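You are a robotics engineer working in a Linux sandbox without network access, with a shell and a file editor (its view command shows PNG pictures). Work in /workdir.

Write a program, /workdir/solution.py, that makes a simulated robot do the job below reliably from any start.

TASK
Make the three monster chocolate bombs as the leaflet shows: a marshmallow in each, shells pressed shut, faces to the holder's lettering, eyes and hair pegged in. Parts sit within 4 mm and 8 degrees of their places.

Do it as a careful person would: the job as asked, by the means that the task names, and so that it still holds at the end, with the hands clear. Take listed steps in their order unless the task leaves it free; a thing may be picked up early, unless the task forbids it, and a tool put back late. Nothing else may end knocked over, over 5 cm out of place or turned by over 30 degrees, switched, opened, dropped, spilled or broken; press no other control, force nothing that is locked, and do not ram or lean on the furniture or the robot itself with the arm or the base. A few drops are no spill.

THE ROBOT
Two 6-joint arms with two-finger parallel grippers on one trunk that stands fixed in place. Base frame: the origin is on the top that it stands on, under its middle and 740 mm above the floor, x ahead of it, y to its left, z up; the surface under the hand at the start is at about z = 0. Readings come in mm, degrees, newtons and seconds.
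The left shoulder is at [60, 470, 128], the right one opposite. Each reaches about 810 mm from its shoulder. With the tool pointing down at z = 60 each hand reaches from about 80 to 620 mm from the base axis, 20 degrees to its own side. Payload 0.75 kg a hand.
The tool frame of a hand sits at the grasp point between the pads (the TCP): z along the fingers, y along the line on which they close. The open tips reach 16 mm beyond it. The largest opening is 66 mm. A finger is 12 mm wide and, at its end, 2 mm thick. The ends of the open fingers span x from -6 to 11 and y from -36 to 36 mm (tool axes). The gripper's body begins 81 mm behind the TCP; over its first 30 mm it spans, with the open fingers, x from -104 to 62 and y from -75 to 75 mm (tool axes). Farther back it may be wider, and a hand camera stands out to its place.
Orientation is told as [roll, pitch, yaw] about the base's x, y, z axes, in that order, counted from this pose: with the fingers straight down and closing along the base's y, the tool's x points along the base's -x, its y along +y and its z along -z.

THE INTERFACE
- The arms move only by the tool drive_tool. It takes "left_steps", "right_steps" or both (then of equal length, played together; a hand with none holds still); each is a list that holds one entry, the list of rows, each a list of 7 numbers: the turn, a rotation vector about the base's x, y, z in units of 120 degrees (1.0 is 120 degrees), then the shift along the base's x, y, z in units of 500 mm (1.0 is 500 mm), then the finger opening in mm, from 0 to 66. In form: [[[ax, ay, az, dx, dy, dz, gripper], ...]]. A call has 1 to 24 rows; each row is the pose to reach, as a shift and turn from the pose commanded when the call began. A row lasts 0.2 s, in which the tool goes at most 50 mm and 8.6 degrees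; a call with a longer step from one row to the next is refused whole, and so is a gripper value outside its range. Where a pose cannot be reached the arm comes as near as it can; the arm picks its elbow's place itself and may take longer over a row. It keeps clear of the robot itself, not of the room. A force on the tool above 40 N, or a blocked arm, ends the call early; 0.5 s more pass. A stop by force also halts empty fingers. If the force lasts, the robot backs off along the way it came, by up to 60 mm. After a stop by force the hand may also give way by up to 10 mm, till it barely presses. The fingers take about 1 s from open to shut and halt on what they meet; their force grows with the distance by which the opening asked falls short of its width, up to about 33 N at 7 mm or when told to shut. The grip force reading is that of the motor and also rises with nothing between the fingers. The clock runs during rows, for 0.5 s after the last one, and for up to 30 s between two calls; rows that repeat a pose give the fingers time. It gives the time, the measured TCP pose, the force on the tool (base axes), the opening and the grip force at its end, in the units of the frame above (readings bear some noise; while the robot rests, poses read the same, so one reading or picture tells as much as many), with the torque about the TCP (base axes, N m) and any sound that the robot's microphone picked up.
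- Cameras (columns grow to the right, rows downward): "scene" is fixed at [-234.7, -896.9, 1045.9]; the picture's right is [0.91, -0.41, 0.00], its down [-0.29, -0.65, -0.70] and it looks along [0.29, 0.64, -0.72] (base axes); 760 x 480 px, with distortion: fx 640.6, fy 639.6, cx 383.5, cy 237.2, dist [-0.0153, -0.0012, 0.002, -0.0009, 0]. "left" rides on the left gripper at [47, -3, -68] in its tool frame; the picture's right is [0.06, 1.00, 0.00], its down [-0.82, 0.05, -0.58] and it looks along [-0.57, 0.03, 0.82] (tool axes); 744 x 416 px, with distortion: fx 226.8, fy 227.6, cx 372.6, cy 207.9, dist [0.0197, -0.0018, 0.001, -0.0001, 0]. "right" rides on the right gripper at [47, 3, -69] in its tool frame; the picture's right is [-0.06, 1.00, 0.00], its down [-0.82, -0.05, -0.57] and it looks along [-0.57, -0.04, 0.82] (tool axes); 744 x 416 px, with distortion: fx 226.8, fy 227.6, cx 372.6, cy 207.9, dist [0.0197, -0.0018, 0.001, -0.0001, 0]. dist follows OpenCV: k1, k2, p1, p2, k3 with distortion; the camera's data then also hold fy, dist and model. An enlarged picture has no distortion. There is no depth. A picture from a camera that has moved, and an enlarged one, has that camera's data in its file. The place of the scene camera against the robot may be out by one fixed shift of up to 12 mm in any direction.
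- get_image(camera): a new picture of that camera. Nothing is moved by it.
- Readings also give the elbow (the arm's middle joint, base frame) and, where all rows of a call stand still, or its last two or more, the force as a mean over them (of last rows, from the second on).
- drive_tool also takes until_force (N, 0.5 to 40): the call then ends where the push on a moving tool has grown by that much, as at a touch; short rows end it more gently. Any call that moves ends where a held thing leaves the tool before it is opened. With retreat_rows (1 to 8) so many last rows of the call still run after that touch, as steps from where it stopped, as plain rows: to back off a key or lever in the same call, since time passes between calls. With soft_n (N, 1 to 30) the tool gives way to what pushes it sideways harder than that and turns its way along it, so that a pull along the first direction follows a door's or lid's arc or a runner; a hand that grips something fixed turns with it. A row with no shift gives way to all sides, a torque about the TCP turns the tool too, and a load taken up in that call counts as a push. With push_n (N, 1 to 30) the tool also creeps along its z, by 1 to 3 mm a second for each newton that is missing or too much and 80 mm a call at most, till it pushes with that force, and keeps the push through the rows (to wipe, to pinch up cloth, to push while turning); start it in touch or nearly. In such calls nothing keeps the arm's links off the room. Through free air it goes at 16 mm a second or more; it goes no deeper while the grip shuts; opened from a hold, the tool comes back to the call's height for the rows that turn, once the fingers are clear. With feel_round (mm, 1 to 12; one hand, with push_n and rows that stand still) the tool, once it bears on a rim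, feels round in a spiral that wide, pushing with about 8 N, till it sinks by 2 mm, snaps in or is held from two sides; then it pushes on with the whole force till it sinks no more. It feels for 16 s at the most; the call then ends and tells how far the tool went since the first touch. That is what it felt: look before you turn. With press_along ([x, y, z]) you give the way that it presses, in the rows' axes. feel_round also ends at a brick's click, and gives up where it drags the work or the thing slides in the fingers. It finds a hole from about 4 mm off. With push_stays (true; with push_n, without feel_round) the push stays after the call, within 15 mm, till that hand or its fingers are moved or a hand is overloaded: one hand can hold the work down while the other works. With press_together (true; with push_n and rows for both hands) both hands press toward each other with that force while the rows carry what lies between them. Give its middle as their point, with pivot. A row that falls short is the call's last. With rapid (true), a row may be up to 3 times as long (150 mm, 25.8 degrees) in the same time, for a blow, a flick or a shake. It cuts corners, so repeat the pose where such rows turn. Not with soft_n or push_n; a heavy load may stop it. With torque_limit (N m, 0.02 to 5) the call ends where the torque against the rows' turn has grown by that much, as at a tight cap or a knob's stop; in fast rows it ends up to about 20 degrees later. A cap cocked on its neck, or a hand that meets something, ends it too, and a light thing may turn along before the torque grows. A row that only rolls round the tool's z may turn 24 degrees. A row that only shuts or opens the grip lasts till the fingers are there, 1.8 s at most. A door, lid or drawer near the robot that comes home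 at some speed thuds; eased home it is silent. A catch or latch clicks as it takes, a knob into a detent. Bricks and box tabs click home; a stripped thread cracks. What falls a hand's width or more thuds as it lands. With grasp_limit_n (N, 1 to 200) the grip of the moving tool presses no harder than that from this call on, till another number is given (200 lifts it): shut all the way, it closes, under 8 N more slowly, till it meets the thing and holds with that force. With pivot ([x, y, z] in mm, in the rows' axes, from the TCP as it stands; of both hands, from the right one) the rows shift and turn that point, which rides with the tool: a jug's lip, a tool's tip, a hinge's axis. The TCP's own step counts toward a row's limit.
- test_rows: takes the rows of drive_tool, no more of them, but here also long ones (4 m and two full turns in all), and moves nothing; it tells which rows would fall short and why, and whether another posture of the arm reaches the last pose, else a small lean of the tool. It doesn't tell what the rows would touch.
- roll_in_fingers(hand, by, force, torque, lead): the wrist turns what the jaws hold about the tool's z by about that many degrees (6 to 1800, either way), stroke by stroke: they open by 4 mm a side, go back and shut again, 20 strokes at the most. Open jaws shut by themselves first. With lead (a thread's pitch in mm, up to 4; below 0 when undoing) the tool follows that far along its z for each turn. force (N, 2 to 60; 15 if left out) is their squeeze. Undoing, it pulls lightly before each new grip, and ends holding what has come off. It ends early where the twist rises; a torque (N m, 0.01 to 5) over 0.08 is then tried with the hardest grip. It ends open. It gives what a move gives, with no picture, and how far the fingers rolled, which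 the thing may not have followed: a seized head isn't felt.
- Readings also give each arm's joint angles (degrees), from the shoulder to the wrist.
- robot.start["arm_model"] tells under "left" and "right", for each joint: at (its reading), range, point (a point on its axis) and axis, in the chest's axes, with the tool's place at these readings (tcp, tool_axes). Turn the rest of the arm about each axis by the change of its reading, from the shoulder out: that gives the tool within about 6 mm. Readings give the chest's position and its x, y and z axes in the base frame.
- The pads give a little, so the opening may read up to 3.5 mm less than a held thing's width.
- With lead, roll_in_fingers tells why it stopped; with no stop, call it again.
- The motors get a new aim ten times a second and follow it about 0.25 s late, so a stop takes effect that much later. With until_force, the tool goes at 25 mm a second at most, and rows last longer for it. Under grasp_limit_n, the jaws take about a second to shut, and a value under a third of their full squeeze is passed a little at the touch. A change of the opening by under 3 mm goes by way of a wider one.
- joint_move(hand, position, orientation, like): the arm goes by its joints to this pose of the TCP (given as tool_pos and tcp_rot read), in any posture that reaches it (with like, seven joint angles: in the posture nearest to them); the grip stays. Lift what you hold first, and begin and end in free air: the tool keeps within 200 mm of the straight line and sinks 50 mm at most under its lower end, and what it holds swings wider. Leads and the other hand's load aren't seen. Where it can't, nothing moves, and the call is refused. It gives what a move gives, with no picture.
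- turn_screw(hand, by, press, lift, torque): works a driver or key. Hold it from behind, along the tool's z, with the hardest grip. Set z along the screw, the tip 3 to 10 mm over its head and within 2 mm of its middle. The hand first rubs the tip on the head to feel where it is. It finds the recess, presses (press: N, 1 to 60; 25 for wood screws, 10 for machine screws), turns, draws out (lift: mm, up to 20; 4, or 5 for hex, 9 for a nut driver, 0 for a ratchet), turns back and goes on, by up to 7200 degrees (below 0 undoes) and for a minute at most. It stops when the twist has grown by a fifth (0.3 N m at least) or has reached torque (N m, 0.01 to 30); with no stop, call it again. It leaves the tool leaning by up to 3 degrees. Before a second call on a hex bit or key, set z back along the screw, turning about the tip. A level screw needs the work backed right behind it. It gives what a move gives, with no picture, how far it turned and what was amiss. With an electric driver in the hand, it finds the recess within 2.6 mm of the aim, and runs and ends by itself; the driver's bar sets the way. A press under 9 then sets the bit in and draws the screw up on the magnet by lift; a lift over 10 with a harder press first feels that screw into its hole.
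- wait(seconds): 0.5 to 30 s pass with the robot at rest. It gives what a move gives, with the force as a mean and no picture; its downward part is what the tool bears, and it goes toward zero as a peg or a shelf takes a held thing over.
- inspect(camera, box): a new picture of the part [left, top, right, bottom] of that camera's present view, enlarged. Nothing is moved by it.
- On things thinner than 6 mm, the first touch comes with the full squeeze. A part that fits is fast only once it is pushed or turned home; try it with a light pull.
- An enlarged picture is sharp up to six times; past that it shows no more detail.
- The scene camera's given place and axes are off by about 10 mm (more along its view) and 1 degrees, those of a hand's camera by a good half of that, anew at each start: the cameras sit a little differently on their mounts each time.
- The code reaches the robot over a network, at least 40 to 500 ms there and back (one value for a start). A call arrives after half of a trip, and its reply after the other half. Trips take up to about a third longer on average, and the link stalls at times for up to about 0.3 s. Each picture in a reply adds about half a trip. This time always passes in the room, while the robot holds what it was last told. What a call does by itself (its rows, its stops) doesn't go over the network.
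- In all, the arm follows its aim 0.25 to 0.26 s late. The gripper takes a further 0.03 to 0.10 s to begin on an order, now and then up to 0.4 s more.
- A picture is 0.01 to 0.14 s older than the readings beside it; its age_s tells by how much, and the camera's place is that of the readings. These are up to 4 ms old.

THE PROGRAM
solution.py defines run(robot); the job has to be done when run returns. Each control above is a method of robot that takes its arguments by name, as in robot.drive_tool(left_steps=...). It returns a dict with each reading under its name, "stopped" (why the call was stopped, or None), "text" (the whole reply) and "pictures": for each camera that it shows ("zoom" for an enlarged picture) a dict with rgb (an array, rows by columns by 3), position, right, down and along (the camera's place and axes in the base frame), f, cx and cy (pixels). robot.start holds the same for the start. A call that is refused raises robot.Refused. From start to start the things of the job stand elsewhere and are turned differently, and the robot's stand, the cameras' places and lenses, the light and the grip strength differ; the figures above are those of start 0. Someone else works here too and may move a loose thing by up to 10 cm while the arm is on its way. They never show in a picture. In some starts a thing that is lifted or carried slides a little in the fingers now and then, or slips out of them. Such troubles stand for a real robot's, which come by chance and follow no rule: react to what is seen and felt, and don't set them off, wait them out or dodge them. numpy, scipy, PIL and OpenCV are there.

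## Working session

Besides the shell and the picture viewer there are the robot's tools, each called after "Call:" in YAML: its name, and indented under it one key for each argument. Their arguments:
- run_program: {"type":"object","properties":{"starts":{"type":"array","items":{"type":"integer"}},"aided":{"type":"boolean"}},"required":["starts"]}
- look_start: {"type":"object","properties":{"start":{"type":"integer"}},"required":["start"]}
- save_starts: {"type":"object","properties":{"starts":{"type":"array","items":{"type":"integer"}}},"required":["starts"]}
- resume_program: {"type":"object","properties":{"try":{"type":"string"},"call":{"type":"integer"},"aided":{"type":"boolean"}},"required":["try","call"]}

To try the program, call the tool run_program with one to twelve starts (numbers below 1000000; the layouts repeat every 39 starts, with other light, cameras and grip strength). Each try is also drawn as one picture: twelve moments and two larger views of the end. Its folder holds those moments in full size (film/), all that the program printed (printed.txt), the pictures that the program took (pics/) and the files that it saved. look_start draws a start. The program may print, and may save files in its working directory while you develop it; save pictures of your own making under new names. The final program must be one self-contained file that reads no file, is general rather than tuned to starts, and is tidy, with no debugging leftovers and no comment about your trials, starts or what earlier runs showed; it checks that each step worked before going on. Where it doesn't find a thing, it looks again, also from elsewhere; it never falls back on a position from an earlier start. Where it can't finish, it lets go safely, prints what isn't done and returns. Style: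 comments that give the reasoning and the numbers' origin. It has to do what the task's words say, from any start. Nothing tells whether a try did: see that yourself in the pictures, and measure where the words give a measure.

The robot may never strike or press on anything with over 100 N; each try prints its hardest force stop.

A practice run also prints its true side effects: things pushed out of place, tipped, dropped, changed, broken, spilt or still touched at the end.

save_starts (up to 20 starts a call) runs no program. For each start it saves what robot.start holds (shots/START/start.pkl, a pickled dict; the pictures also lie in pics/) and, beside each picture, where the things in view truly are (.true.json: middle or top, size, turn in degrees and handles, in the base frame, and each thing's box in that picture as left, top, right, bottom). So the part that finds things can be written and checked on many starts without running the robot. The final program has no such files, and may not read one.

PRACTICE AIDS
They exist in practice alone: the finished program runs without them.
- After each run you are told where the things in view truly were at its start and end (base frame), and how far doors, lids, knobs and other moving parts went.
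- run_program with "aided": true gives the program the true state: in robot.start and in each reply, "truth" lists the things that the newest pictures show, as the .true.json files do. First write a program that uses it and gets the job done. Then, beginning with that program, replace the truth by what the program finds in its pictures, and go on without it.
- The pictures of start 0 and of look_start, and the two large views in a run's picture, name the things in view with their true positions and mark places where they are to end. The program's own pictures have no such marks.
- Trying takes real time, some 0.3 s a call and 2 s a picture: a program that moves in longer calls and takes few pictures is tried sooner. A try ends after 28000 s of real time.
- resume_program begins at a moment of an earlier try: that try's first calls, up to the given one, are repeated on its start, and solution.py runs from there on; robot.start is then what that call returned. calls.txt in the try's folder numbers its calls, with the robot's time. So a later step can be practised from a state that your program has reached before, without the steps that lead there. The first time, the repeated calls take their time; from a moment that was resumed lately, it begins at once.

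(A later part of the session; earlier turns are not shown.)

```bash
cd /workdir; cat src/j_job.py
```

```text
# ---------------------------------------------------------------- the job

# The shells snap shut at 5 to 10 N; the press is repeated harder if that is not heard.
PRESSES = (12, 17, 22)
# The fingertips go this much deeper round a face than the planning, which keeps them clear of the ground.
SINK = 2.3
# Where a peg is tried next if it meets no hole, along and across the camera's line of sight.
PECKS = np.array([[0, 0], [0, 0], [1.7, 0], [-1.7, 0], [0, 1.5], [0, -1.5]])


def recipe(world):
    """The seats of all parts, in the leaflet's order of steps."""
    # A shell's x is where the mouth goes: toward the lettering, on the holder's -y side.
    bowls = [Seat(world, BOWLS[colour], HOLDER, shift(case + 2.3 * Z) @ turn(Z, -90), 4) for colour, case in zip(COLOURS, CASES)]
    fillings = [Seat(world, MARSHMALLOWS, bowl, shift(9 * Z)) for bowl in bowls]
    faces = [Seat(world, FACES[colour], bowl, shift(BOWL_HEIGHT * Z), LIP, TOUCH) for colour, bowl in zip(COLOURS, bowls)]
    pegs = [Seat(world, kind, face, shift(socket - PEG_LENGTH * Z), PEG_LENGTH, TOUCH)
            for kind, sockets in ((EYES, SOCKETS[:2]), (TUFTS, SOCKETS[2:])) for face in faces for socket in sockets]
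    return bowls + fillings + faces + pegs


class Job(Scout):
    """Fills the seats one by one.

    A step that fails raises Trouble and leaves notes for recover(): leads are places where a
    lost part may be, and doubted is a base that did not look as expected.
    """

    def __init__(self, robot):
        super().__init__(robot)
        self.seats, self.leads = recipe(self.world), []
        self.carrier = self.taken_at = self.doubted = self.vouched = None
        self.upset = False

    def loose(self, kind):
        return [part for part in self.world.parts if part.kind.stands_for is kind and all(part is not seat.part for seat in self.seats)]

    def seats_on(self, base):
        return [seat for seat in self.seats if seat.base is base]

    def lose(self, part, why, foot=None):
        """Forget a part that is not where it should be, and note where to look for it."""
        point = part.centre
        point[2] = SPOT_HEIGHT + (self.world.floor(point[None])[0] if foot is None else foot)
        self.leads.append(Spot(part.kind.family, point, 1))
        self.world.parts.remove(part)
        if part is self.held:
            self.held = None
        return Trouble(f'the {part.kind.name} {why}')

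    def vacate(self, seat, why):
        """Count a seated part as lost, and all that was built on it."""
        for above in self.seats_on(seat):
            if above.part:
                self.vacate(above, why)
        part, seat.part = seat.part, None
        return self.lose(part, why, seat.bottom)

    # ------------------------------------------------------------ checking

    def match(self, base, view, lean=1.5):
        """Refit a slab, or the shell in a seat with the parts on it masked. False if it is not there."""
        if not isinstance(base, Seat):
            slabs = self.world.slabs
            T, agreement = fit(base, slabs[base], [view], (3, 2, 1.5, 1), np.array([2, 2, 0.3, 0.01, 0.01, 0.2]))
            if agreement > 0.5:
                slabs[base] = shift([*T[:2, 3], slabs[base][2, 3]]) @ turn(Z, heading(T[:3, 0]))
            return agreement > 0.5
        shell, clear = base.part, view.clear.copy()
        filled = [seat for seat in self.seats_on(base) if seat.part]
        for seat in filled:
            view.hide(apply(seat.part.pose, seat.kind.shape.points), 1)
        upright = tipped_to(shift((base.pose[2, 3] - shell.pose[2, 3]) * Z) @ shell.pose, Z)
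        T, agreement = refit(shell.kind, upright, view, [2, 2, 1], [lean, lean, 4] if shell.kind.faced else [0.5, 0.5, 0.01])
        view.clear = clear
        if sound(shell.kind, agreement):
            for seat in filled:
                seat.part.pose = T @ inverse(shell.pose) @ seat.part.pose
            shell.pose = T
        return sound(shell.kind, agreement)

    def recheck(self, seat):
        """Look with free hands at a seated shell, and see which pegs a face really has."""
        shell, views = seat.part, []
        top = apply(shell.pose, [(shell.kind.top + 12) * Z])[0]
        for _ in range(3):
            views.append(self.look_from(top, 12, views, apply(shell.pose, shell.kind.bounds * [1.1, 1.1, 1.5]), 160))
            if self.match(seat, views[-1], 4):
                break
        else:
            return False
        for socket in self.seats_on(seat) * shell.kind.faced:
            filled = upright_in(socket, views[-1])
            if socket.part and not filled:
                print('Trouble:', self.vacate(socket, 'is not straight in its socket'))
            elif filled and not socket.part:
                self.world.parts = [part for part in self.world.parts if norm(place(part.pose) - place(socket.pose)) > 7]
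                self.world.parts.append(Part(socket.kind, socket.pose))
                socket.take(self.world.parts[-1])
        return True

    def find_holder(self):
        """Someone may have moved the holder, and with it all that it carries."""
        move = self.find_slab(HOLDER)
        for seat in self.seats:
            if seat.part:
                seat.part.pose = move @ seat.part.pose

    def search_seats(self, kind):
        """Look for a missing part in the empty seats of its size, which the wide views leave out."""
        for seat in self.seats:
            if self.missing(kind) and not seat.part and self.ready(seat) and seat.kind.width == kind.width:
                self.examine(Spot(kind.family, np.r_[seat.pose[:2, 3], seat.bottom + SPOT_HEIGHT], 1))

    def capped(self, seat):
        """Whether a loose face lies on the shell in this seat, and hides it."""
        lid = self.seats_on(seat)[-1]
        if lid.kind.faced:
            self.search_seats(lid.kind)
        return lid.kind.faced and any(lid.blocked_by(face) for face in self.loose(lid.kind))

    def settle_doubt(self, base):
        """Find out what has become of a slab or a seated shell."""
        if base is BOARD:
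            self.find_slab(BOARD)
        elif base is HOLDER:
            self.find_holder()
        elif not self.recheck(base):
            self.find_holder()
            if not self.recheck(base) and not self.capped(base):
                raise self.vacate(base, 'has left its place')
        self.vouched = base

    # ------------------------------------------------------------ picking

    def plan(self, goal):
        """The first leg toward filling a seat.

        Like parts are shared out among the like seats so that few need a detour, which counts as 12.
        """
        parts = self.loose(goal.kind)
        # Whatever lies in the seat must be moved first: to sit better, or out of the way.
        for part in [part for kind in KINDS for part in self.loose(kind) if goal.blocked_by(part)][:1]:
            parts = [part]
            if part.kind.stands_for is not goal.kind:
                goal = resting_places(self.world, self.arms, part, part.kind.steady)[0]
        seats = [goal] + [seat for seat in self.seats if seat.kind is goal.kind and seat is not goal and not seat.part and self.ready(seat)]
        legs = [[first_leg(self.world, self.arms, part, seat, False) for part in parts] for seat in seats[:len(parts)]]
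        costs = np.minimum([[leg.cost for leg in row] for row in legs], 12)
        # Easy parts go first, which makes room round the others.
        costs[0] *= 1.1
        leg = legs[0][linear_sum_assignment(costs)[1][0]]
        for part in sorted(parts, key=lambda part: part is not leg.part):
            if leg.cost > (8 if part is leg.part else 99):
                leg = first_leg(self.world, self.arms, part, goal, True)
        if not np.isfinite(leg.cost) and parts[0].kind.slim:
            leg = min((endwise_leg(self.world, arm, part) for arm in self.arms for part in parts), key=lambda leg: leg.cost)
        if not np.isfinite(leg.cost):
            raise self.lose(parts[0], 'cannot be taken as it seems to lie')
        return leg

    def grasp(self, arm, part, tool):
        """Come down on a part and close the fingers. False if they do not hold its width."""
        # A face is held by its form only below its rim, so the fingers go nearly to the ground.
        room = self.world.clearance(apply(tool, finger_points(arm.opening)), [part]).min()
        tool = shift(-min(SINK * part.kind.faced, room + 2) * Z) @ tool
        arm.descend(tool, 1.3)
        if arm.above(tool) < -2.5:
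            # A joint has broken free of its friction and let the hand sink too deep.
            arm.descend(tool, 1.3)
        if arm.above(tool) < 5:
            arm.grip(0, grasp_limit_n=part.kind.force)
        part.hold = inverse(arm.pose) @ part.pose
        part.hold[1, 3] -= apply(part.hold, [part.kind.middle])[0, 1]
        if self.holding(arm, part):
            return True
        arm.grip(opening_for(part.span))
        return False

    @staticmethod
    def holding(arm, part):
        """The pads give, so the gap reads up to 3.5 mm less than the width."""
        return -5.5 < arm.gap - part.span < 2

    def pick(self, leg):
        """Take a part as planned, having looked once more where it is."""
        part, arm, kind = leg.part, leg.arm, leg.part.kind
        foot, part.hold = part.bottom, inverse(leg.grasp)
        self.travel(arm, arm.reach(shift(HOVER * Z) @ part.pose @ leg.grasp), opening_for(part.span), part)
        if not follow(part, self.look(arm, apply(part.pose, kind.bounds * 1.35))):
            raise self.lose(part, 'is no longer where it was', foot)
        if not self.grasp(arm, part, part.pose @ leg.grasp):
            raise self.lose(part, 'was not between the fingers as it should be', foot)
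        self.held, self.carrier, self.taken_at, arm.snapped = part, arm, arm.pose, False
        self.rise(arm)

    def put_back(self):
        """Return the held part to where it came from, to be looked at anew; unless it has fallen."""
        part, arm = self.held, self.carrier
        arm.grip(0)
        if not self.holding(arm, part):
            part.pose = arm.pose @ part.hold
            self.lose(part, 'has slipped')
            return
        self.rise(arm, 15)
        self.travel(arm, arm.reach(shift(HOVER * Z) @ self.taken_at), part=part)
        arm.descend(self.taken_at, 2)
        arm.grip(opening_for(part.span))
        self.lose(part, 'was put back', part.bottom)

    # ------------------------------------------------------------ placing

    def cheapest(self, arm, tools, opening, part, degrees=100):
        """The least awkward of these tool poses; turning the hand by so many degrees costs 1."""
        turns = norm(rotation_between(arm.pose, tools))
        costs = working_costs(self.world, arm, tools, opening, part) + turns / degrees
        if not np.isfinite(costs.min()):
            self.world.mishaps.append(tools[turns.argmin()])
            raise Trouble(f'the hand finds no room for its work on the {part.kind.name}')
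        return tools[costs.argmin()]

    def tool_for(self, arm, seat, degrees):
        """A tool pose that puts the held part on its seat; a round part may take any spin."""
        part, spins = self.held, np.zeros(1)
        if not part.kind.faced:
            spins = level_spins(seat.pose, 7.5) + 90 - heading(part.hold[1, :3])
        target = seat.pose @ turn(Z, spins)
        if part.kind is MARSHMALLOWS:
            target = np.r_[target, target @ shift(2 * part.kind.middle) @ turn(turn(Z, heading(part.hold[1, :3]))[:3, 0], 180)]
        # At the end of its reach the hand may have to leave the part a little aslant; it settles when let go.
        for slants in ([0], [-4, 4], [-9, 9] if seat.base is MAT else [-6, 6]):
            holds = shift(place(part.hold)) @ turn(Y, slants) @ shift(-place(part.hold)) @ part.hold
            with suppress(Trouble):
                return self.cheapest(arm, np.concatenate(target @ inverse(holds)[:, None]), opening_for(part.span, True), part, degrees)
        raise Trouble(f'the hand finds no way to put the {part.kind.name} down')

    def stand_off(self, arm, tool, seat):
        """A posture above a tool pose, drawn back till the camera sees the seat clear of the held part."""
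        part = self.held
        tools = shift((HOVER + seat.entry - 6) * Z - np.arange(0, 61, 4)[:, None] * unit(tool[:3, 0] * [1, 1, 0])) @ tool
        points = np.r_[HAND_BODY, finger_points(arm.gap), apply(part.hold, part.kind.bounds)]
        costs = 99 * (self.world.clearance(apply(tools, points), [part]).min(1) < 5) + 99 * np.maximum(-arm.leeway(arm.solve(tools)), 0)
        held, placed = (apply(T @ part.hold, [part.kind.middle])[..., 0, :] - place(arm.mount) for T in (np.eye(4), inverse(tools) @ tool))
        apart = heading(placed[:, [2, 0]]) - heading(held[[2, 0]])
        return arm.reach(tools[np.argmin(abs(apart - (11.5 + 0.26 * part.kind.width)) + costs + 0.01 * np.arange(len(tools)))])

    def surroundings(self, seat):
        """Points that a picture should hold to show a seat and what it belongs to."""
        if isinstance(seat.base, Seat):
            return apply(seat.base.part.pose, seat.base.kind.bounds * 1.1)
        return apply(seat.pose, ring(20 if seat.base is MAT else 65, 0, 12))

    def line_up(self, arm, seat):
        """Bring the held part near a seat, look how it is held and where the seat is; returns the tool's goal."""
        part = self.held
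        for _ in range(2):
            tool = self.tool_for(arm, seat, 100)
            self.travel(arm, self.stand_off(arm, tool, seat), part=part)
            view = self.look(arm, np.r_[apply(arm.pose @ part.hold, part.kind.bounds * 1.2), self.surroundings(seat)])
            if not self.holding(arm, part) or not check_hold(part, view):
                raise Trouble(f'the {part.kind.name} is not in the fingers as it was')
            view.hide(apply(view.tool @ part.hold, part.kind.shape.points), 1)
            if seat.base is not MAT and not self.match(seat.base, view) and seat.base is not self.vouched:
                self.doubted = seat.base
                self.world.mishaps.append(tool)
                raise Trouble(f'the place for the {part.kind.name} is not as it was')
            if seat.kind.faced and isinstance(seat.base, Seat):
                # This is the last chance to see the marshmallow.
                filling = self.seats_on(seat.base)[0]
                if not (follow(filling.part, view) and filling.holds(filling.part)):
                    raise self.vacate(filling, 'has moved in its shell')
            tool = self.tool_for(arm, seat, 8)
            # What the camera has measured holds only for nearly the same posture.
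            if norm(rotation_between(arm.pose, tool)) < 12:
                break
        return tool

    def lifts_bomb(self, arm, seat):
        """Raise a peg by less than a paper case is deep, and see whether the bomb comes with it."""
        face, before = seat.base.part, arm.tip
        self.rise(arm, 11)
        view = self.look(arm, self.surroundings(seat))
        view.hide(apply(view.tool @ self.held.hold, seat.kind.shape.points), 1)
        T, _ = max((refit(face.kind, shift(share * (arm.tip - before)) @ face.pose, view, [2, 2, 1], [3, 3, 4]) for share in (0, 1)),
                   key=lambda result: result[1])
        return T[2, 3] > face.pose[2, 3] + 3.5

    def lead_in(self, arm, seat):
        """Lower the held part into its seat. If it lands on the rim, lift it, look and try again."""
        part = self.held
        for tries, peck in enumerate(PECKS[:None if seat.kind.pegged else 3]):
            tool = self.line_up(arm, seat)
            tool = shift(unit(tool[:3, :2].T * [1, 1, 0]).T @ peck) @ tool
            if seat.force:
                arm.descend(shift((seat.entry + 2) * Z) @ tool, 0.7)
                arm.bear_down(tool, seat.force)
            else:
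                arm.descend(tool, 1.0)
            # Heights are good to 2 mm, seldom worse; a peg on the rim stands 8 mm too high.
            height, stalled = arm.above(tool), arm.pose
            low = height < (2.5 if seat.kind.pegged and not tries else 4.2 + SINK * seat.kind.faced)
            # A face's lip has 2 mm of play; much farther aside, it rides on the rim.
            if arm.snapped or low and not (seat.kind.faced and norm(arm.miss(tool)[:2]) > 3.2):
                return
            if seat.kind.pegged and isinstance(seat.base, Seat) and self.lifts_bomb(arm, seat):
                arm.bear_down(stalled, seat.force)
                return
            if part.kind.slim and height > 4.2:
                # A touch at another height than the rim's shows an error in depth, which the picture could not.
                sight = unit(place(arm.mount) - apply(part.hold, [part.kind.middle])[0])
                steep = tool[2, :3] @ sight
                part.hold = shift(np.clip(seat.entry - height, -10, 3) * steep / (steep**2 + 0.25) * sight) @ part.hold
            self.rise(arm, HOVER - arm.above(stalled))
        self.world.mishaps.append(tool)
        self.doubted = None if seat.base is MAT else seat.base
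        raise Trouble(f'the {seat.kind.name} does not go in')

    def put(self, arm, seat):
        """Set the held part on a seat, let go, and look whether it has stayed there."""
        part, kind = self.held, self.held.kind
        self.lead_in(arm, seat)
        # Any spring left in the joints would push the part aside as the fingers open. A fingertip that
        # rests on a bottom shell's rim tilts it, and letting it rock back would jolt the marshmallow.
        arm.drive([raised(arm, arm.joints, 1.3 * (kind.faced and not arm.snapped))], pace=0.2, push=0)
        arm.grip(opening_for(part.span, True))
        self.held, part.pose = None, seat.pose
        seat.tries += 1
        self.rise(arm)
        part.shut = arm.snapped and kind.faced
        view = self.look(arm, np.r_[apply(part.pose, kind.bounds * 1.35), self.surroundings(seat)])
        if kind.pegged and isinstance(seat.base, Seat):
            if not covered(seat, view):
                self.doubted = seat.base
                raise self.lose(part, 'did not stay in its socket', seat.bottom)
        elif not follow(part, view) and not part.shut:
            raise self.lose(part, 'did not stay as it was put', part.bottom)
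        if kind is MARSHMALLOWS and isinstance(seat.base, Seat):
            view.hide(apply(part.pose, kind.shape.points), 1)
            self.match(seat.base, view)

    def tip_over(self, arm, seat):
        """Let an overturned shell go where it can fall upright; it then has to be found anew."""
        part = self.held
        tool = self.tool_for(arm, seat, 100)
        self.travel(arm, arm.reach(shift(HOVER * Z) @ tool), part=part)
        arm.descend(tool, 3)
        arm.grip(OPEN)
        self.rise(arm)
        # It rolls on by about its radius, the way that its axis swings.
        part.pose = shift(place(seat.pose) - SHELL * axis_of(seat.pose) * [1, 1, 0])
        self.lose(part, 'was let go')

    def working_arm(self, tools, opening, part):
        """The arm and the tool pose, out of these, that suit best."""
        costs = [working_costs(self.world, arm, tools, opening, part).min() + self.parked(arm) for arm in self.arms]
        arm = self.arms[np.argmin(costs)]
        return arm, self.cheapest(arm, tools, opening, part)

    def hover_over(self, face, tools, opening):
        """Take a hand above the best of these tool poses. Returns it, and that pose as it sees the face from there."""
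        arm, tool = self.working_arm(tools, opening, face)
        self.travel(arm, arm.reach(shift(HOVER * Z) @ tool), opening)
        before = place(face.pose)
        if not follow(face, self.look(arm, apply(face.pose, face.kind.bounds * 1.2))):
            self.world.mishaps.append(tool)
            raise self.lose(face, 'is not as it was put', face.bottom)
        return arm, shift(place(face.pose) - before) @ tool

    def press_shut(self, face, seat):
        """Press on a face's crown with the closed fingertips till the shells are heard to snap."""
        turns = downward(*grid(np.arange(0, 360, 15), np.arange(-30, 31, 10)).T)
        for force in PRESSES:
            if face.shut:
                break
            arm, tool = self.hover_over(face, shift(place(face.pose) + (SHELL + 0.5) * Z) @ turns @ shift(-TIP), 2)
            if not seat.holds(face):
                break
            arm.snapped = False
            arm.descend(shift(3 * Z) @ tool, 1.0)
            arm.bear_down(tool, force)
            self.rise(arm)
            # Shells that sit flush after the hardest press have snapped unheard.
            face.shut = arm.snapped or (force == PRESSES[-1] and place(face.pose)[2] < place(seat.pose)[2] + 1.5)
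        return face.shut

    def square_up(self, face, seat):
        """Squeeze a cocked face and its bottom shell along the way that it leans, so that its lip drops in."""
        seat.tries += 1
        local = inverse(seat.pose) @ face.pose
        spins = heading(axis_of(local)) + grid([-90, 90], [-30, -15, 0, 15, 30]).sum(1)
        arm, tool = self.hover_over(face, shift(place(face.pose) - place(seat.pose)) @ seat.pose @ grasps(face.kind, spins), OPEN)
        self.grasp(arm, face, shift((seat.pose[2, 3] - face.pose[2, 3]) * Z) @ tool)
        arm.grip(OPEN)
        self.rise(arm)
        face.pose = seat.pose @ turn(Z, heading(local[:3, 0]))
        if not follow(face, self.look(arm, apply(face.pose, face.kind.bounds * 1.35))):
            raise self.lose(face, 'did not drop into place', seat.bottom)

    def straighten(self, seat):
        """Turn a finished bomb in its case till it faces the lettering; the pegs tend to turn it."""
        face = seat.part
        for _ in range(5):
            if not self.recheck(seat):
                self.settle_doubt(seat)
            target = seat.base.pose @ seat.offset
            off, turns = (place(face.pose) - place(target)) * [1, 1, 0], rotation_between(target, face.pose)
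            # A case centres its bomb to 2.2 mm, which is better than the two arms agree; only a gross offset tells.
            off = off * (norm(off) > 6)
            if abs(turns[2]) < 3 and norm(turns[:2]) < 5.5 and not off.any():
                return True
            arm, tool = self.working_arm(face.pose @ grasps(face.kind, np.arange(0, 360, 15)), OPEN, face)
            grasp = inverse(face.pose) @ tool
            self.travel(arm, arm.reach(shift(HOVER * Z) @ tool), OPEN)
            self.match(seat, self.look(arm, apply(face.pose, face.kind.bounds * 1.3)), 4)
            if self.grasp(arm, face, face.pose @ grasp):
                # It is barely lifted, so that it cannot fall.
                spot = place(face.pose) - off + Z
                arm.drive([arm.reach(shift(spot - place(target)) @ target @ inverse(face.hold))], pace=0.15, push=0)
                move = arm.pose @ face.hold @ inverse(face.pose)
                arm.grip(OPEN)
                for part in [face] + [socket.part for socket in self.seats_on(seat) if socket.part]:
                    part.pose = move @ part.pose
            self.rise(arm)
        return False

    # ------------------------------------------------------------ the course of the work

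    def recover(self):
        """After any trouble: free the hand, take it clear, and look for whatever is in doubt."""
        if self.held:
            self.put_back()
        for arm in self.arms:
            if self.upset and not self.parked(arm):
                self.rise(arm)
        self.upset = False
        if self.doubted:
            base, self.doubted = self.doubted, None
            self.settle_doubt(base)
        while self.leads:
            lead = self.leads.pop()
            if self.lacking(lead.family):
                self.examine(lead)
            if self.lacking(lead.family):
                self.take_stock(self.views_round(lead.point), lead.point)

    def advance(self, goal):
        """One step toward filling a seat: accept a part that sits there, look for one, or move one."""
        if goal.part or not self.ready(goal):
            return
        parts = self.loose(goal.kind)
        there = next((part for part in parts if part.shut or goal.holds(part)), None)
        if there and (not goal.kind.faced or self.press_shut(there, goal)):
            goal.take(there)
            self.vouched = None
        elif parts and goal.cocks(parts[0]) and goal.tries < 5:
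            self.square_up(parts[0], goal)
        elif parts:
            leg = self.plan(goal)
            tool = leg.part.pose @ leg.grasp
            try:
                self.pick(leg)
                (self.tip_over if leg.part.kind.rights_at else self.put)(leg.arm, leg.seat)
            except Trouble:
                self.world.mishaps.append(tool)
                raise
        else:
            self.look_for(goal.kind)

    def look_for(self, wanted):
        """Search the holder for a missing part, then all the table."""
        self.find_holder()
        self.search_seats(wanted)
        if self.loose(wanted):
            return
        # One of the loose parts may have been taken for something else, so start afresh.
        for kind in KINDS:
            if kind.family == wanted.family and self.rounds:
                self.world.parts = [part for part in self.world.parts if part not in self.loose(kind)]
        self.search_all()

    def ready(self, seat):
        """Whether the earlier steps on this seat's bomb are done."""
        if not isinstance(seat.base, Seat):
            return True
        return bool(seat.base.part) and (not seat.kind.faced or bool(self.seats_on(seat.base)[0].part))

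    def attempt(self, step, *arguments):
        """Do a step with free hands and fresh knowledge; report any trouble and leave it to the next.

        A ValueError comes from a fit that has nothing to go on.
        """
        try:
            self.recover()
            return step(*arguments)
        except (Trouble, ValueError) as trouble:
            print('Trouble:', trouble)
            self.upset = True

    def due(self, seat):
        """Whether a seat can be worked on; after five searches of the table a missing part is given up."""
        return not seat.part and self.ready(seat) and bool(self.rounds < 5 or self.leads or self.loose(seat.kind))

    def build(self):
        """Fill the seats, always the earliest step first, then true up the bombs. Returns what is left undone."""
        faces, crooked = [seat for seat in self.seats if seat.kind.faced], []
        for _ in range(3):
            turns = [seat for seat in self.seats for _ in range(12)]
            while seat := next(filter(self.due, turns), None):
                turns.remove(seat)
                self.attempt(self.advance, seat)
            self.attempt(self.find_holder)
            crooked = [seat for seat in faces if seat.part and not self.attempt(self.straighten, seat)]
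            if all(seat.part for seat in self.seats) and not crooked:
                break
        return ([f'one {seat.kind.name} is not in place' for seat in self.seats if not seat.part]
                + [f'the {seat.kind.name} is not seen to sit straight' for seat in crooked])

    def leave(self):
        """Let go of anything still held, low down, and fold both arms away."""
        with suppress(Trouble):
            if self.held:
                self.put_back()
        with suppress(Trouble):
            if self.held:
                self.carrier.descend(shift((self.taken_at[2, 3] - self.carrier.pose[2, 3]) * Z) @ self.carrier.pose, 9)
                self.carrier.grip(OPEN)
        for arm in self.arms:
            with suppress(Trouble):
                self.park(arm)

    def work(self):
        """Do the whole job. Returns what is left undone."""
        while self.rounds < 3:
            self.attempt(lambda: self.take_stock(self.calibrate()))
            if LEAFLET in self.world.slabs:
                self.sought = KINDS + OVERTURNED
                return self.build()
            self.rounds += 1
        return ['the holder was not found, so nothing is built']


def run(robot):
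    job = Job(robot)
    undone = job.work()
    job.leave()
    print('Not done: ' + '; '.join(undone) if undone else 'All three bombs are made.')
```

```bash
cd /workdir; cat src/f_world.py src/g_find.py src/i_scout.py
```

```text
# ---------------------------------------------------------------- the room

class Part:
    """A part and where it is. hold is its pose in the tool frame while a hand carries it."""

    def __init__(self, kind, pose):
        self.kind, self.pose, self.hold = kind, pose, None
        self.shut = False

    @property
    def centre(self):
        return apply(self.pose, [self.kind.middle])[0]

    @property
    def bottom(self):
        return apply(self.pose, self.kind.shape.points)[:, 2].min()

    @property
    def span(self):
        """Its size along the line on which the fingers close."""
        return np.ptp(apply(self.hold, self.kind.shape.points)[:, 1])


def outside(excess):
    """Signed distance from a box, given by how far a point lies beyond each pair of its walls."""
    return norm(np.maximum(excess, 0)) + np.minimum(excess.max(-1), 0)


def distance_to(solids, local):
    return np.min([outside(np.c_[abs(norm(local[:, :2] - (x, y)) - radius) - wide, abs(local[:, 2] - z) - high]) - rounding
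                   for x, y, z, radius, wide, high, rounding in solids], 0)


# The robot's shoulders and middle pole, as wide as its own guard takes them (mapped with test_rows).
ROBOT = [solid(r, 0, h, (60, y)) for y in (-470, 470) for r, h in ((120, 92), (72, 200))] + [solid(58, 0, 66), solid(36, 0, 400)]
PAPER_CASES = [solid(29.5, 0, 16, centre[:2], hollow=25) for centre in CASES]
# The part of the table that the arms can reach.
TABLE = np.array([[20, -540], [590, 540]])


class World:
    """Where the flat things (slabs) and the parts are known to be.

    spots are places yet to be examined; mishaps are tool poses at which something went wrong.
    """

    def __init__(self):
        self.slabs, self.parts, self.spots, self.mishaps = {}, [], [], []

    def floor(self, points):
        """Height of whatever flat top lies under these points."""
        height = np.zeros(np.shape(points)[:-1])
        for shape in (MAT, BOARD, HOLDER):
            T = self.slabs[shape]
            height[(abs(apply(inverse(T), points)[..., :2]) < shape.size[:2] / 2).all(-1)] = T[2, 3]
        return height

    def clearance(self, points, skip=()):
        """Distance of each point from the nearest obstacle, up to 40 mm."""
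        flat = points.reshape(-1, 3)
        gaps = np.minimum(flat[:, 2], 40)
        for shape, T in self.slabs.items():
            near = flat[:, 2] < apply(T, shape.points)[:, 2].max() + 40
            local = apply(inverse(T), flat[near]) + shape.size[2] / 2 * Z
            gaps[near] = np.minimum(gaps[near], outside(abs(local) - shape.size / 2))
        things = [([s], np.eye(4), s[:3], norm(s[4:6])) for s in ROBOT]
        things += [(PAPER_CASES, self.slabs[HOLDER], place(self.slabs[HOLDER]), 100)] * (HOLDER in self.slabs)
        things += [(part.kind.solids, part.pose, part.centre, part.kind.width / 2) for part in self.parts if part not in skip]
        for solids, T, centre, radius in things:
            near = np.flatnonzero(abs(flat[:, 1] - centre[1]) < radius + 40)
            near = near[norm(flat[near] - centre) < radius + 40]
            gaps[near] = np.minimum(gaps[near], distance_to(solids, apply(inverse(T), flat[near])))
        return gaps.reshape(points.shape[:-1])


# ---------------------------------------------------------------- finding the parts

# A spot's point lies this high above whatever the part rests on.
SPOT_HEIGHT = 9.0
Spot = namedtuple('Spot', 'family point strength')


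def oddities(view, world):
    """Where a picture differs from the bare surfaces: one map for each family, and where it tells."""
    surface = np.zeros(view.clear.shape, np.uint8)

    def paint(points, label):
        # Cut at the plane just before the camera, so that corners behind it do no harm.
        points = np.linspace(points[:, None], points[None], 12).reshape(-1, 3)
        points = points[view.local(points)[:, 2] > 25]
        if len(points) > 2:
            cv2.fillConvexPoly(surface, cv2.convexHull(np.int32(np.round(view.project(points)))), label)

    paint(grid(*TABLE.T + [-12, 12], [0]), 1)
    for label, shape in enumerate((MAT, BOARD, HOLDER), 2):
        paint(apply(world.slabs[shape], box(*shape.size[:2], -shape.size[2], 0)), label)
    paint(apply(world.slabs[LEAFLET], box(*LEAFLET.size[:2] + 8, -6, 0)), 0)
    for T, solids in ((np.eye(4), ROBOT), (world.slabs[HOLDER], PAPER_CASES)):
        for x, y, z, radius, wide, high, _ in solids:
            paint(apply(T, lathe((radius + wide + 3, z - high), (radius + wide + 3, z + high), count=12, centre=(x, y))), 0)
    paint(apply(world.slabs[HOLDER], LETTERING), 0)
    for part in world.parts:
        paint(apply(part.pose, part.kind.bounds), 0)
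    surface *= cv2.erode(view.clear, np.ones((3, 3)))
    change = view.channel(np.eye(3))
    for label in range(5):
        if (surface == label).any():
            change[surface == label] -= np.median(change[surface == label], 0) if label else change[surface == 0]
    # Lamps and soft shadows vary slowly; a wide median takes them out and leaves small things.
    slow = (cv2.medianBlur(np.uint8(np.clip(change * 100 + 128, 0, 255)), 61) - 128.0) / 100
    # Against the blue mat even grey looks warm, by about 0.45.
    hues = np.array([change @ TINTS[colour] - 0.45 * (colour == 'orange') * (surface == 2) for colour in COLOURS])
    tints = dict(zip(COLOURS, np.clip(hues / 0.3 - 0.9, 0, 1) * (hues == hues.max(0))))
    plain = 1 - np.max(list(tints.values()), 0)
    change = change - np.clip(slow, -0.35, 0.35)
    # The wooden board is as red as a white part, but less blue by about 0.45 and darker by 0.25.
    white = np.where(surface == 3, np.minimum(change @ BLUE / 0.2, change @ LIGHT / 0.11), change @ WHITE / 0.14)
    maps = dict(tints, white=np.clip(white - 0.6, 0, 1) * plain, dark=np.clip(change @ DARK / 0.3 - 1, 0, 1) * plain)
    return {family: np.float32(image) for family, image in maps.items()}, np.uint8(surface > 0)


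def find_spots(views, world):
    """Places that look like a part from most views that cover them. Known parts are left out."""
    step = 2
    xs, ys = (np.arange(low, high, step) for low, high in TABLE.T)
    points = grid(xs, ys, [0])
    points[:, 2] = world.floor(points) + SPOT_HEIGHT
    points = points.reshape(len(xs), len(ys), 3)
    sums, weight = {}, np.zeros(points.shape[:2])
    for view in views:
        maps, tells = oddities(view, world)
        pixels = view.project(points)
        # Steep, near views count most; beyond 60 degrees things hide one another.
        steep = np.maximum((view.pose[2, 3] - points[..., 2]) / norm(points - place(view.pose)) - 0.45, 0)
        share = steep * sample(tells, pixels, cv2.INTER_NEAREST)
        weight += share
        for family, image in maps.items():
            sums[family] = sums.get(family, 0) + share * sample(image, pixels)
    spots, free = [], np.ones(weight.shape, bool)
    for family in ('green', 'purple', 'orange', 'dark', 'white'):
        # A bottom shell shows its colour only in a ring round the cocoa.
        radius, hollow, sure = (SHELL, 17, 0.35) if family in COLOURS else (6.5, 0, 0.35 if family == 'white' else 0.6)
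        away = np.hypot(*np.meshgrid(*[np.arange(-28, 29, step)] * 2))
        disc = np.float32((hollow <= away) & (away <= radius))
        strength = cv2.filter2D(sums[family] / (weight + 0.03) * free, -1, disc / disc.sum())
        while strength.max() > 0.7 * sure:
            point = points.reshape(-1, 3)[strength.argmax()]
            # A marshmallow is wider than the disc: take the middle of the strong patch.
            point = points[(norm(points - point) < 13) & (strength > 0.85 * strength.max())].mean(0)
            spots.append(Spot(family, point, strength.max()))
            # Only a sure spot keeps the other families off its place.
            if strength.max() > sure:
                free &= norm(points - point) > radius + 5
            strength[norm(points - point) < radius + 21] = 0
    return spots


def lying(kind, point, tilt, direction):
    """The pose of a part that rests on a top at this point, its axis tilted toward direction."""
    T = turn(Z, direction) @ turn(Y, tilt) @ shift(-kind.middle)
    lowest = apply(T, np.r_[kind.shape.points, [kind.foot * Z]])[:, 2].min()
    return shift(point - lowest * Z) @ T


def turn_face(T, views, most_tilt):
    """Turn a face about its dome's centre till its bores, mouth and scar fall on dark places."""
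    tilts = grid(*[np.arange(-most_tilt, most_tilt + 1, 3)] * 2, [0])
    poses = shift(place(T)) @ turn(tilts[norm(tilts) <= most_tilt]) @ turn(Z, np.arange(0, 360, 4))[:, None]
    marks = np.r_[np.repeat(SOCKETS - 0.6 * Z, 2, 0), MOUTH[::4], SCAR[1::2]]
    scores = np.zeros(poses.shape[:2])
    for view in views:
        scale = view.f / norm(place(T) - place(view.pose))
        fine, coarse = (cv2.GaussianBlur(view.channel(DARK), (0, 0), blur * scale) for blur in (0.7, 3))
        darkness = np.tanh((fine - coarse) / 0.2) * view.clear
        for row, tilted in zip(scores, poses):
            points = apply(tilted, marks)
            facing = angle(points - place(T), place(view.pose) - points) < 80
            row += (sample(darkness, view.project(points)) * facing).mean(1)
    return poses.reshape(-1, 4, 4)[scores.argmax()]


def identify(kinds, point, views, world):
    """Try these kinds of one family in every way that they can rest near a point.

    Returns (merit, kind, pose) for the best fit of each kind and tilt, the best first. The merit
    is by how much more of its edges agree than is usual for the kind.
    """
    shell = kinds[0].family in COLOURS
    steps = [np.arange(-15, 15.1, 2.5) if shell else np.arange(-10.5, 10.6, 1.5)] * 2
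    floors = list(np.unique(world.floor(point + np.r_[[[0, 0, 0]], ring(25 if shell else 10, 0, 8)])))
    # It may also sit in a bottom shell, lean in a face's socket, or stand in a hole of the board.
    perched = int(point[2] - SPOT_HEIGHT > floors[-1] + 4)
    floors += [point[2] - SPOT_HEIGHT] * perched
    floors += [floors[-1] - PEG_LENGTH] * int(not shell and floors[-1] == world.slabs[BOARD][2, 3])
    found = []
    for kind in kinds:
        for tilt in kind.rests + (20, 36) * perched * kind.pegged:
            turns = [0] if tilt in (0, 180) else np.arange(0, 360, 30 if shell else 20)
            tries = [search(kind.shape, lying(kind, np.r_[point[:2], floor], tilt, 0), views, steps, turns, 2.2 if shell else 1.3,
                            kind.middle) for floor in floors]
            found.append((*max(tries, key=lambda result: result[1]), kind, tilt))
    best, results = max(result[1] for result in found), []
    for T, score, kind, tilt in found:
        # A face's score is low till its marks are turned into place.
        if score < best - 0.3 and not kind.faced:
            continue
        # Only shells and lying parts are free to lean; the height is that of the top they rest on.
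        lean = 12 if shell else 0.5 if tilt in (0, 180) else 8
        spread = np.array([4, 4, 4 if shell else 0.7 + 2 * perched, lean, lean, 15])
        if kind.faced:
            T, _ = fit(DOMES[kind.family], T, views, (5, 3, 2, 1), spread, slack=0.4)
            T = turn_face(T, views, 45)
        T, agreement = fit(kind.shape, T, views, (4, 2, 1.5, 1, 0.7) if shell else (2, 1.5, 1, 0.7), spread, slack=0.4)
        results.append((agreement - kind.usual, kind, T))
    return sorted(results, key=lambda result: -result[0])


def spread_in(T, shifts, turns):
    """A covariance, in base axes, from spreads along and about the axes of frame T."""
    axes = np.kron(np.eye(2), T[:3, :3])
    return axes @ np.diag(np.square([*shifts, *turns])) @ axes.T


def refit(kind, T, view, shifts, turns, axes=None):
    """Match a part near pose T in one close view. Returns its pose and how well it agrees.

    shifts and turns say how far off it may be, along and about the given axes or its own.
    """
    reach = np.arange(-4, 4.1) * min(max(shifts[:2]) / 2, 1)
    start, _ = search(kind.shape, T, [view], [reach] * 2, np.arange(-2, 3) * turns[2] if kind.faced else [0], 1.0)
    spread = spread_in(T if axes is None else axes, shifts, turns)
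    return fit(kind.shape, start, [view], (2, 1.5, 1, 0.7), spread, prior=T)


def sound(kind, agreement):
    return agreement > kind.usual - 0.27


def follow(part, view):
    """Refit a part that should be resting where it was. False if it is gone or lies differently."""
    kind, T, turns, axes = part.kind, part.pose, [5, 5, 5 if part.kind.faced else 0.01], None
    tilt = angle(axis_of(T), Z)
    rest = 90 * round(tilt / 90)
    if kind.slim and abs(tilt - rest) < 6:
        # A slim part that stands or lies on a flat top is exactly upright or level, whichever way it points.
        T = tipped_to(T @ shift(kind.middle), axis_of(turn(Z, heading(axis_of(T))) @ turn(Y, rest))) @ shift(-kind.middle)
        turns, axes = [0.7, 0.7, 5 if rest == 90 else 0.01], np.eye(4)
    T, agreement = refit(kind, T, view, [3, 3, 1.5], turns, axes)
    if sound(kind, agreement):
        part.pose = T
    return sound(kind, agreement)


def check_hold(part, view):
    """Refit how a part sits between the fingers, where it can only slide and turn along the pads."""
    kind, before = part.kind, view.tool @ part.hold
    spreads = ([1.5, 0.4, 1.5], [1.5, 1.5, 2]) if kind.slim else ([2, 0.4, 2], [1.5, 4, 2])
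    T, agreement = max(refit(kind, before, view, *spreads, view.tool),
                       fit(kind.shape, before, [view], (2, 1.5, 1, 0.7), spread_in(view.tool, *spreads)), key=lambda result: result[1])
    # A slim part's size tells its distance only to 2 mm, so within that the pick knew better.
    old, new = apply(np.array([before, T]), [kind.middle])[:, 0]
    sight = unit(new - place(view.pose))
    if sound(kind, agreement):
        part.hold = inverse(view.tool) @ shift(kind.slim * np.clip((old - new) @ sight, -2, 2) * sight) @ T
    return sound(kind, agreement)


def covered(seat, view):
    """Whether a peg's head hides its socket: there the picture lacks the colour of the dome."""
    face = seat.base.part
    tint = TINTS[face.kind.family]
    skin = apply(face.pose, lathe((21, 17.5), (25, 11.5), count=24))
    skin = skin[view.sees(skin) & (angle(skin - place(face.pose), place(view.pose) - skin) < 70)]
    if len(skin) < 5:
        return False
    head = view.values(tint, apply(seat.pose, lathe((3.5, PEG_LENGTH + 2), (4.5, PEG_LENGTH + 2), count=16)))
    return np.median(head) < 0.55 * np.median(view.values(tint, skin))


def upright_in(seat, view):
    """Whether a peg stands straight in its socket: from above, the rim of its head is centred there."""
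    rim = Shape([ring(7.4, 15)], tuple(np.negative(TINTS[seat.base.kind.family])), 1.0)
    T, _ = search(rim, seat.pose, [view], [np.arange(-6, 6.1, 0.5)] * 2, [0], 1.0)
    return covered(seat, view) and norm(place(T) - place(seat.pose)) < 2


# ---------------------------------------------------------------- looking round

# Survey poses of each arm: bearing from straight ahead toward the middle, reach, height, pitch, spin.
# Together they show all the table that the arms can reach, from well above everything on it.
SURVEY = [(70, 490, 200, 0, 0), (80, 350, 215, 5, 0), (75, 210, 215, 10, 0), (15, 210, 215, 10, 0),
          (40, 320, 215, 0, 0), (5, 370, 215, 0, 0), (38, 450, 200, -8, 0), (50, 380, 180, -30, -30)]
# Views of the holder from unlike postures tell the joints' errors apart: spin, pitch.
HOLDER_VIEWS = [(0, 0), (-85, -5), (85, 5), (0, -30), (40, 20), (-150, 20)]
WANTED = {kind: {EYES: 6, TUFTS: 3, MARSHMALLOWS: 3}.get(kind, 1) for kind in KINDS}


class Scout:
    """Moves the hands about and keeps the knowledge of the room up to date."""

    def __init__(self, robot):
        self.robot, self.world = robot, World()
        self.arms = [Arm(robot, 'left'), Arm(robot, 'right')]
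        self.held, self.rounds, self.sought = None, 0, KINDS

    def other(self, arm):
        return self.arms[1 - self.arms.index(arm)]

    def parked(self, arm):
        return abs(arm.joints - home(arm)).max() < 8

    def park(self, arm):
        if self.parked(arm):
            return
        if LEAFLET in self.world.slabs:
            arm.drive(way_to(self.world, arm, home(arm), arm.gap, np.zeros((0, 3)), None))
        else:
            arm.drive([home(arm)])

    def travel(self, arm, goal, opening=None, part=None):
        """Take a hand to a posture, the other one being out of the way. part is no obstacle."""
        self.park(self.other(arm))
        load = apply(self.held.hold, self.held.kind.bounds) if self.held else np.zeros((0, 3))
        for _ in range(4):
            arm.drive(way_to(self.world, arm, goal, max(arm.gap, opening or 0), load, part), opening, 0.7 if self.held else 1.0)
            if norm(arm.miss(arm.forward(goal))) < 20:
                return
        raise Trouble(f'the {arm.hand} arm does not follow its aim')

    def rise(self, arm, height=HOVER):
        """Go straight up, slowly at first, while the fingers are still beside something."""
        start = arm.joints
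        arm.drive([raised(arm, start, height * share) for share in (0.3, 0.6, 1)], pace=0.3)

    def look(self, arm, points=None):
        """A new view from this hand; with points, enlarged to just hold them."""
        if points is None:
            return View(self.robot.get_image(camera=arm.hand)['pictures'][arm.hand], arm)
        lens = arm.lens
        size = np.array(lens['rgb'].shape[1::-1])
        local = apply(inverse(arm.pose @ arm.mount), points)
        pixels = local[:, :2] / np.maximum(local[:, 2:], 10) * lens['f'] + [lens['cx'], lens['cy']]
        half = size / 2 * np.clip((np.ptp(pixels, axis=0) / size).max(), 1 / 6, 1)
        middle = np.clip((pixels.min(0) + pixels.max(0)) / 2, half, size - half)
        frame = [int(round(edge)) for edge in (*(middle - half), *(middle + half))]
        return View(self.robot.inspect(camera=arm.hand, box=frame)['pictures']['zoom'], arm)

    def look_from(self, point, slant, earlier, points=None, distance=200):
        """Take a free hand to where it sees a point well, and look."""
        arm, posture = vantage(self.world, self.arms, point, slant, earlier, distance)
        self.travel(arm, posture, OPEN)
        return self.look(arm, points)

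    def look_at_fingers(self, arm):
        views = []
        for opening in (16, OPEN):
            arm.grip(opening)
            views.append(self.look(arm, apply(arm.pose, grid([-22, 30], [-62, 62], [12]))))
        return views

    def scan(self, arm):
        """Wide views of this arm's side of the table, from somewhat other places in each round."""
        self.park(self.other(arm))
        for bearing, reach, height, pitch, spin in np.array(SURVEY) - [9 * (self.rounds % 3), 0, 0, 0, 0]:
            above = place(arm.base) * [1, 1, 0] + reach * turn(Z, arm.side * bearing)[:3, 0] + height * Z
            goal = arm.solve(shift(above) @ downward(arm.side * (bearing + spin), pitch))
            if LEAFLET in self.world.slabs:
                self.travel(arm, goal, OPEN)
            else:
                arm.drive([goal], OPEN)
            yield self.look(arm)

    def circle_holder(self, arm, centre):
        self.park(self.other(arm))
        outward, views = unit((centre - place(arm.base)) * [1, 1, 0]), []
        for spin, pitch in HOLDER_VIEWS:
            turned = downward(heading(outward) + arm.side * spin, pitch)
            camera = turned @ arm.mount
            # 210 mm off, with the holder in the upper part of the picture, clear of the fingers.
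            above = centre - 210 * unit(axis_of(camera) - 0.35 * camera[:3, 1]) - place(camera)
            postures = arm.solve(shift(above - np.arange(30, 200, 20)[:, None] * outward) @ turned)
            for q in postures[arm.leeway(postures) > 0][:1]:
                arm.drive([raised(arm, arm.joints, 30), raised(arm, q, 30), q])
                views.append(self.look(arm))
        return views

    def calibrate(self):
        """Find the cameras' mounts, the arms' errors and the slabs. Returns the wide views taken."""
        views, slabs = [], self.world.slabs
        for arm in self.arms:
            fingers, agreement = [], 0
            for view in self.scan(arm):
                views.append(view)
                # What lies behind the dark fingers may mislead, so they must match before two grounds.
                if agreement < 0.7:
                    fingers = fingers[-2:] + self.look_at_fingers(arm)
                    agreement = find_mount(arm, fingers) * (len(fingers) > 2)
        for view in views:
            view.locate()
        poses = flat_poses(shift([300, 0, MAT_TOP + HOLDER.size[2]]), [np.arange(-150, 151, 12), np.arange(-264, 265, 12)],
                           np.arange(0, 180, 7.5))
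        guess = poses[np.argmax(sum(np.maximum(holder_score(view, poses), 0) ** 2 for view in views))]
        # The cases repeat, so that guess can be one case off; the plate's outline tells.
        holder = max(guess @ shift(CASES[[1, 0, 2]]), key=lambda T: sum(bool(match_holder(view, T)) for view in views))
        for arm in self.arms[::-1]:
            views += self.circle_holder(arm, place(holder))
        matches = [(HOLDER, edges) for edges in (match_holder(view, holder) for view in views) if edges]
        if any(sum(edges.view.arm is arm for _, edges in matches) < 3 for arm in self.arms):
            raise Trouble('the holder is not to be found')
        slabs[HOLDER] = holder
        for reach in (20, 6, 2):
            adjust(self.arms, slabs, matches, reach)
        tighten(self.arms, slabs, views, (3, 2))
        few = views[::2]
        mat, _ = search(MAT, shift([300, 0, MAT_TOP]), few, [np.arange(-90, 91, 10)] * 2, np.arange(-12, 13, 2), 8)
        slabs[MAT], _ = search(MAT, mat, few, [np.arange(-10, 11, 2.5)] * 2, np.arange(-2, 2.1, 0.5), 2.5)
        slabs[BOARD] = find_board(slabs[MAT], views)
        tighten(self.arms, slabs, views, (6, 4, 2.5, 1.5))
        slabs[LEAFLET], _ = search(LEAFLET, slabs[MAT] @ shift([MAT.size[0] / 2, 0, -6]) @ LEAFLET_LEAN, few,
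                                   [np.arange(0, 81, 4), np.arange(-100, 101, 4)], [-3, 0, 3], 4)
        slabs[HOLDER] = lettering_forward(slabs[HOLDER], views)
        return views

    def examine(self, spot):
        """Look closely at a spot, and note the part that is there, if any."""
        shell, views = spot.family in COLOURS, []
        kinds = [kind for kind in self.sought if kind.family == spot.family and (self.missing(kind.stands_for) or not shell)]
        frame = spot.point + grid(*[np.array([-1, 1]) * (32 if shell else 17)] * 3)
        for _ in range(3):
            # Only a slanting view shows which way up a tuft is; a face shows best from above.
            views.append(self.look_from(spot.point, 25 if shell else 54, views, frame))
            for other in self.world.parts:
                if other.kind.slim and 11 < norm(other.centre - spot.point) < 35:
                    views[-1].hide(apply(other.pose, other.kind.shape.points), 0.5)
            results = identify(kinds, spot.point, views, self.world)
            merit, kind, pose = results[0]
            rivals = [other for other, sort, T in results if sort is not kind or angle(axis_of(T), axis_of(pose)) > 20]
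            if merit > max(rivals + [-1]) + 0.15 / len(views) and merit > 0.04 - 0.12 * len(views):
                break
            if merit < -0.35 and len(views) > 1:
                break
        part = Part(kind, pose)
        known = any(other.kind.family == kind.family and norm(part.centre - other.centre) < 0.3 * (kind.width + other.kind.width)
                    for other in self.world.parts)
        # Shadows and holes reach a merit of -0.35. Only a face can share its place with a part of its family.
        if merit > -0.3 and (kind.faced or not known):
            self.world.parts.append(part)

    def missing(self, kind):
        return max(WANTED[kind] - sum(part.kind.stands_for is kind for part in self.world.parts), 0)

    def lacking(self, family):
        return sum(self.missing(kind) for kind in KINDS if kind.family == family)

    def take_stock(self, views, near=None):
        """Examine the spots that these wide views show, till no part is lacking or no spot is left."""
        world, tried = self.world, []
        while len(tried) < (30 if near is None else 4):
            spots = [spot for spot in find_spots(views, world)
                     if all(spot.family != old.family or norm(spot.point - old.point) > 7 for old in tried)
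                     and (near is None or norm((spot.point - near)[:2]) < 250)]
            world.spots = [spot for k, spot in enumerate(spots)
                           if sum(other.family == spot.family for other in spots[:k]) < self.lacking(spot.family)]
            if not world.spots:
                return
            while world.spots:
                hands = np.array([place(arm.pose) for arm in self.arms if not self.parked(arm)] or [np.zeros(3)])
                world.spots.sort(key=lambda spot: -norm(hands - spot.point).min())
                tried.append(world.spots.pop())
                with suppress(Trouble):
                    self.examine(tried[-1])

    def views_round(self, point):
        """Wide views of a point's surroundings from three sides."""
        views = []
        for _ in range(3):
            views.append(self.look_from(point, 20, views, distance=270))
        return views

    def search_all(self):
        self.rounds += 1
        self.take_stock([view for arm in self.arms for view in self.scan(arm)])

    def find_slab(self, shape):
        """Look for a slab that someone may have moved. Returns how it has moved."""
        old = self.world.slabs[shape]
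        views = self.views_round(place(old))
        T, _ = search(shape, old, views, [np.arange(-112, 113, 8)] * 2, np.arange(-40, 41, 5), 6)
        T, _ = search(shape, T, views, [np.arange(-8, 9, 2)] * 2, np.arange(-4, 5), 2.5)
        T, agreement = fit(shape, T, views, (4, 2.5, 1.5), np.array([9, 9, 0.01, 0.001, 0.001, 4]), slack=1)
        if agreement < 0.4:
            return np.eye(4)
        self.world.slabs[shape] = shift([*T[:2, 3], old[2, 3]]) @ turn(Z, heading(T[:3, 0]))
        return self.world.slabs[shape] @ inverse(old)
```

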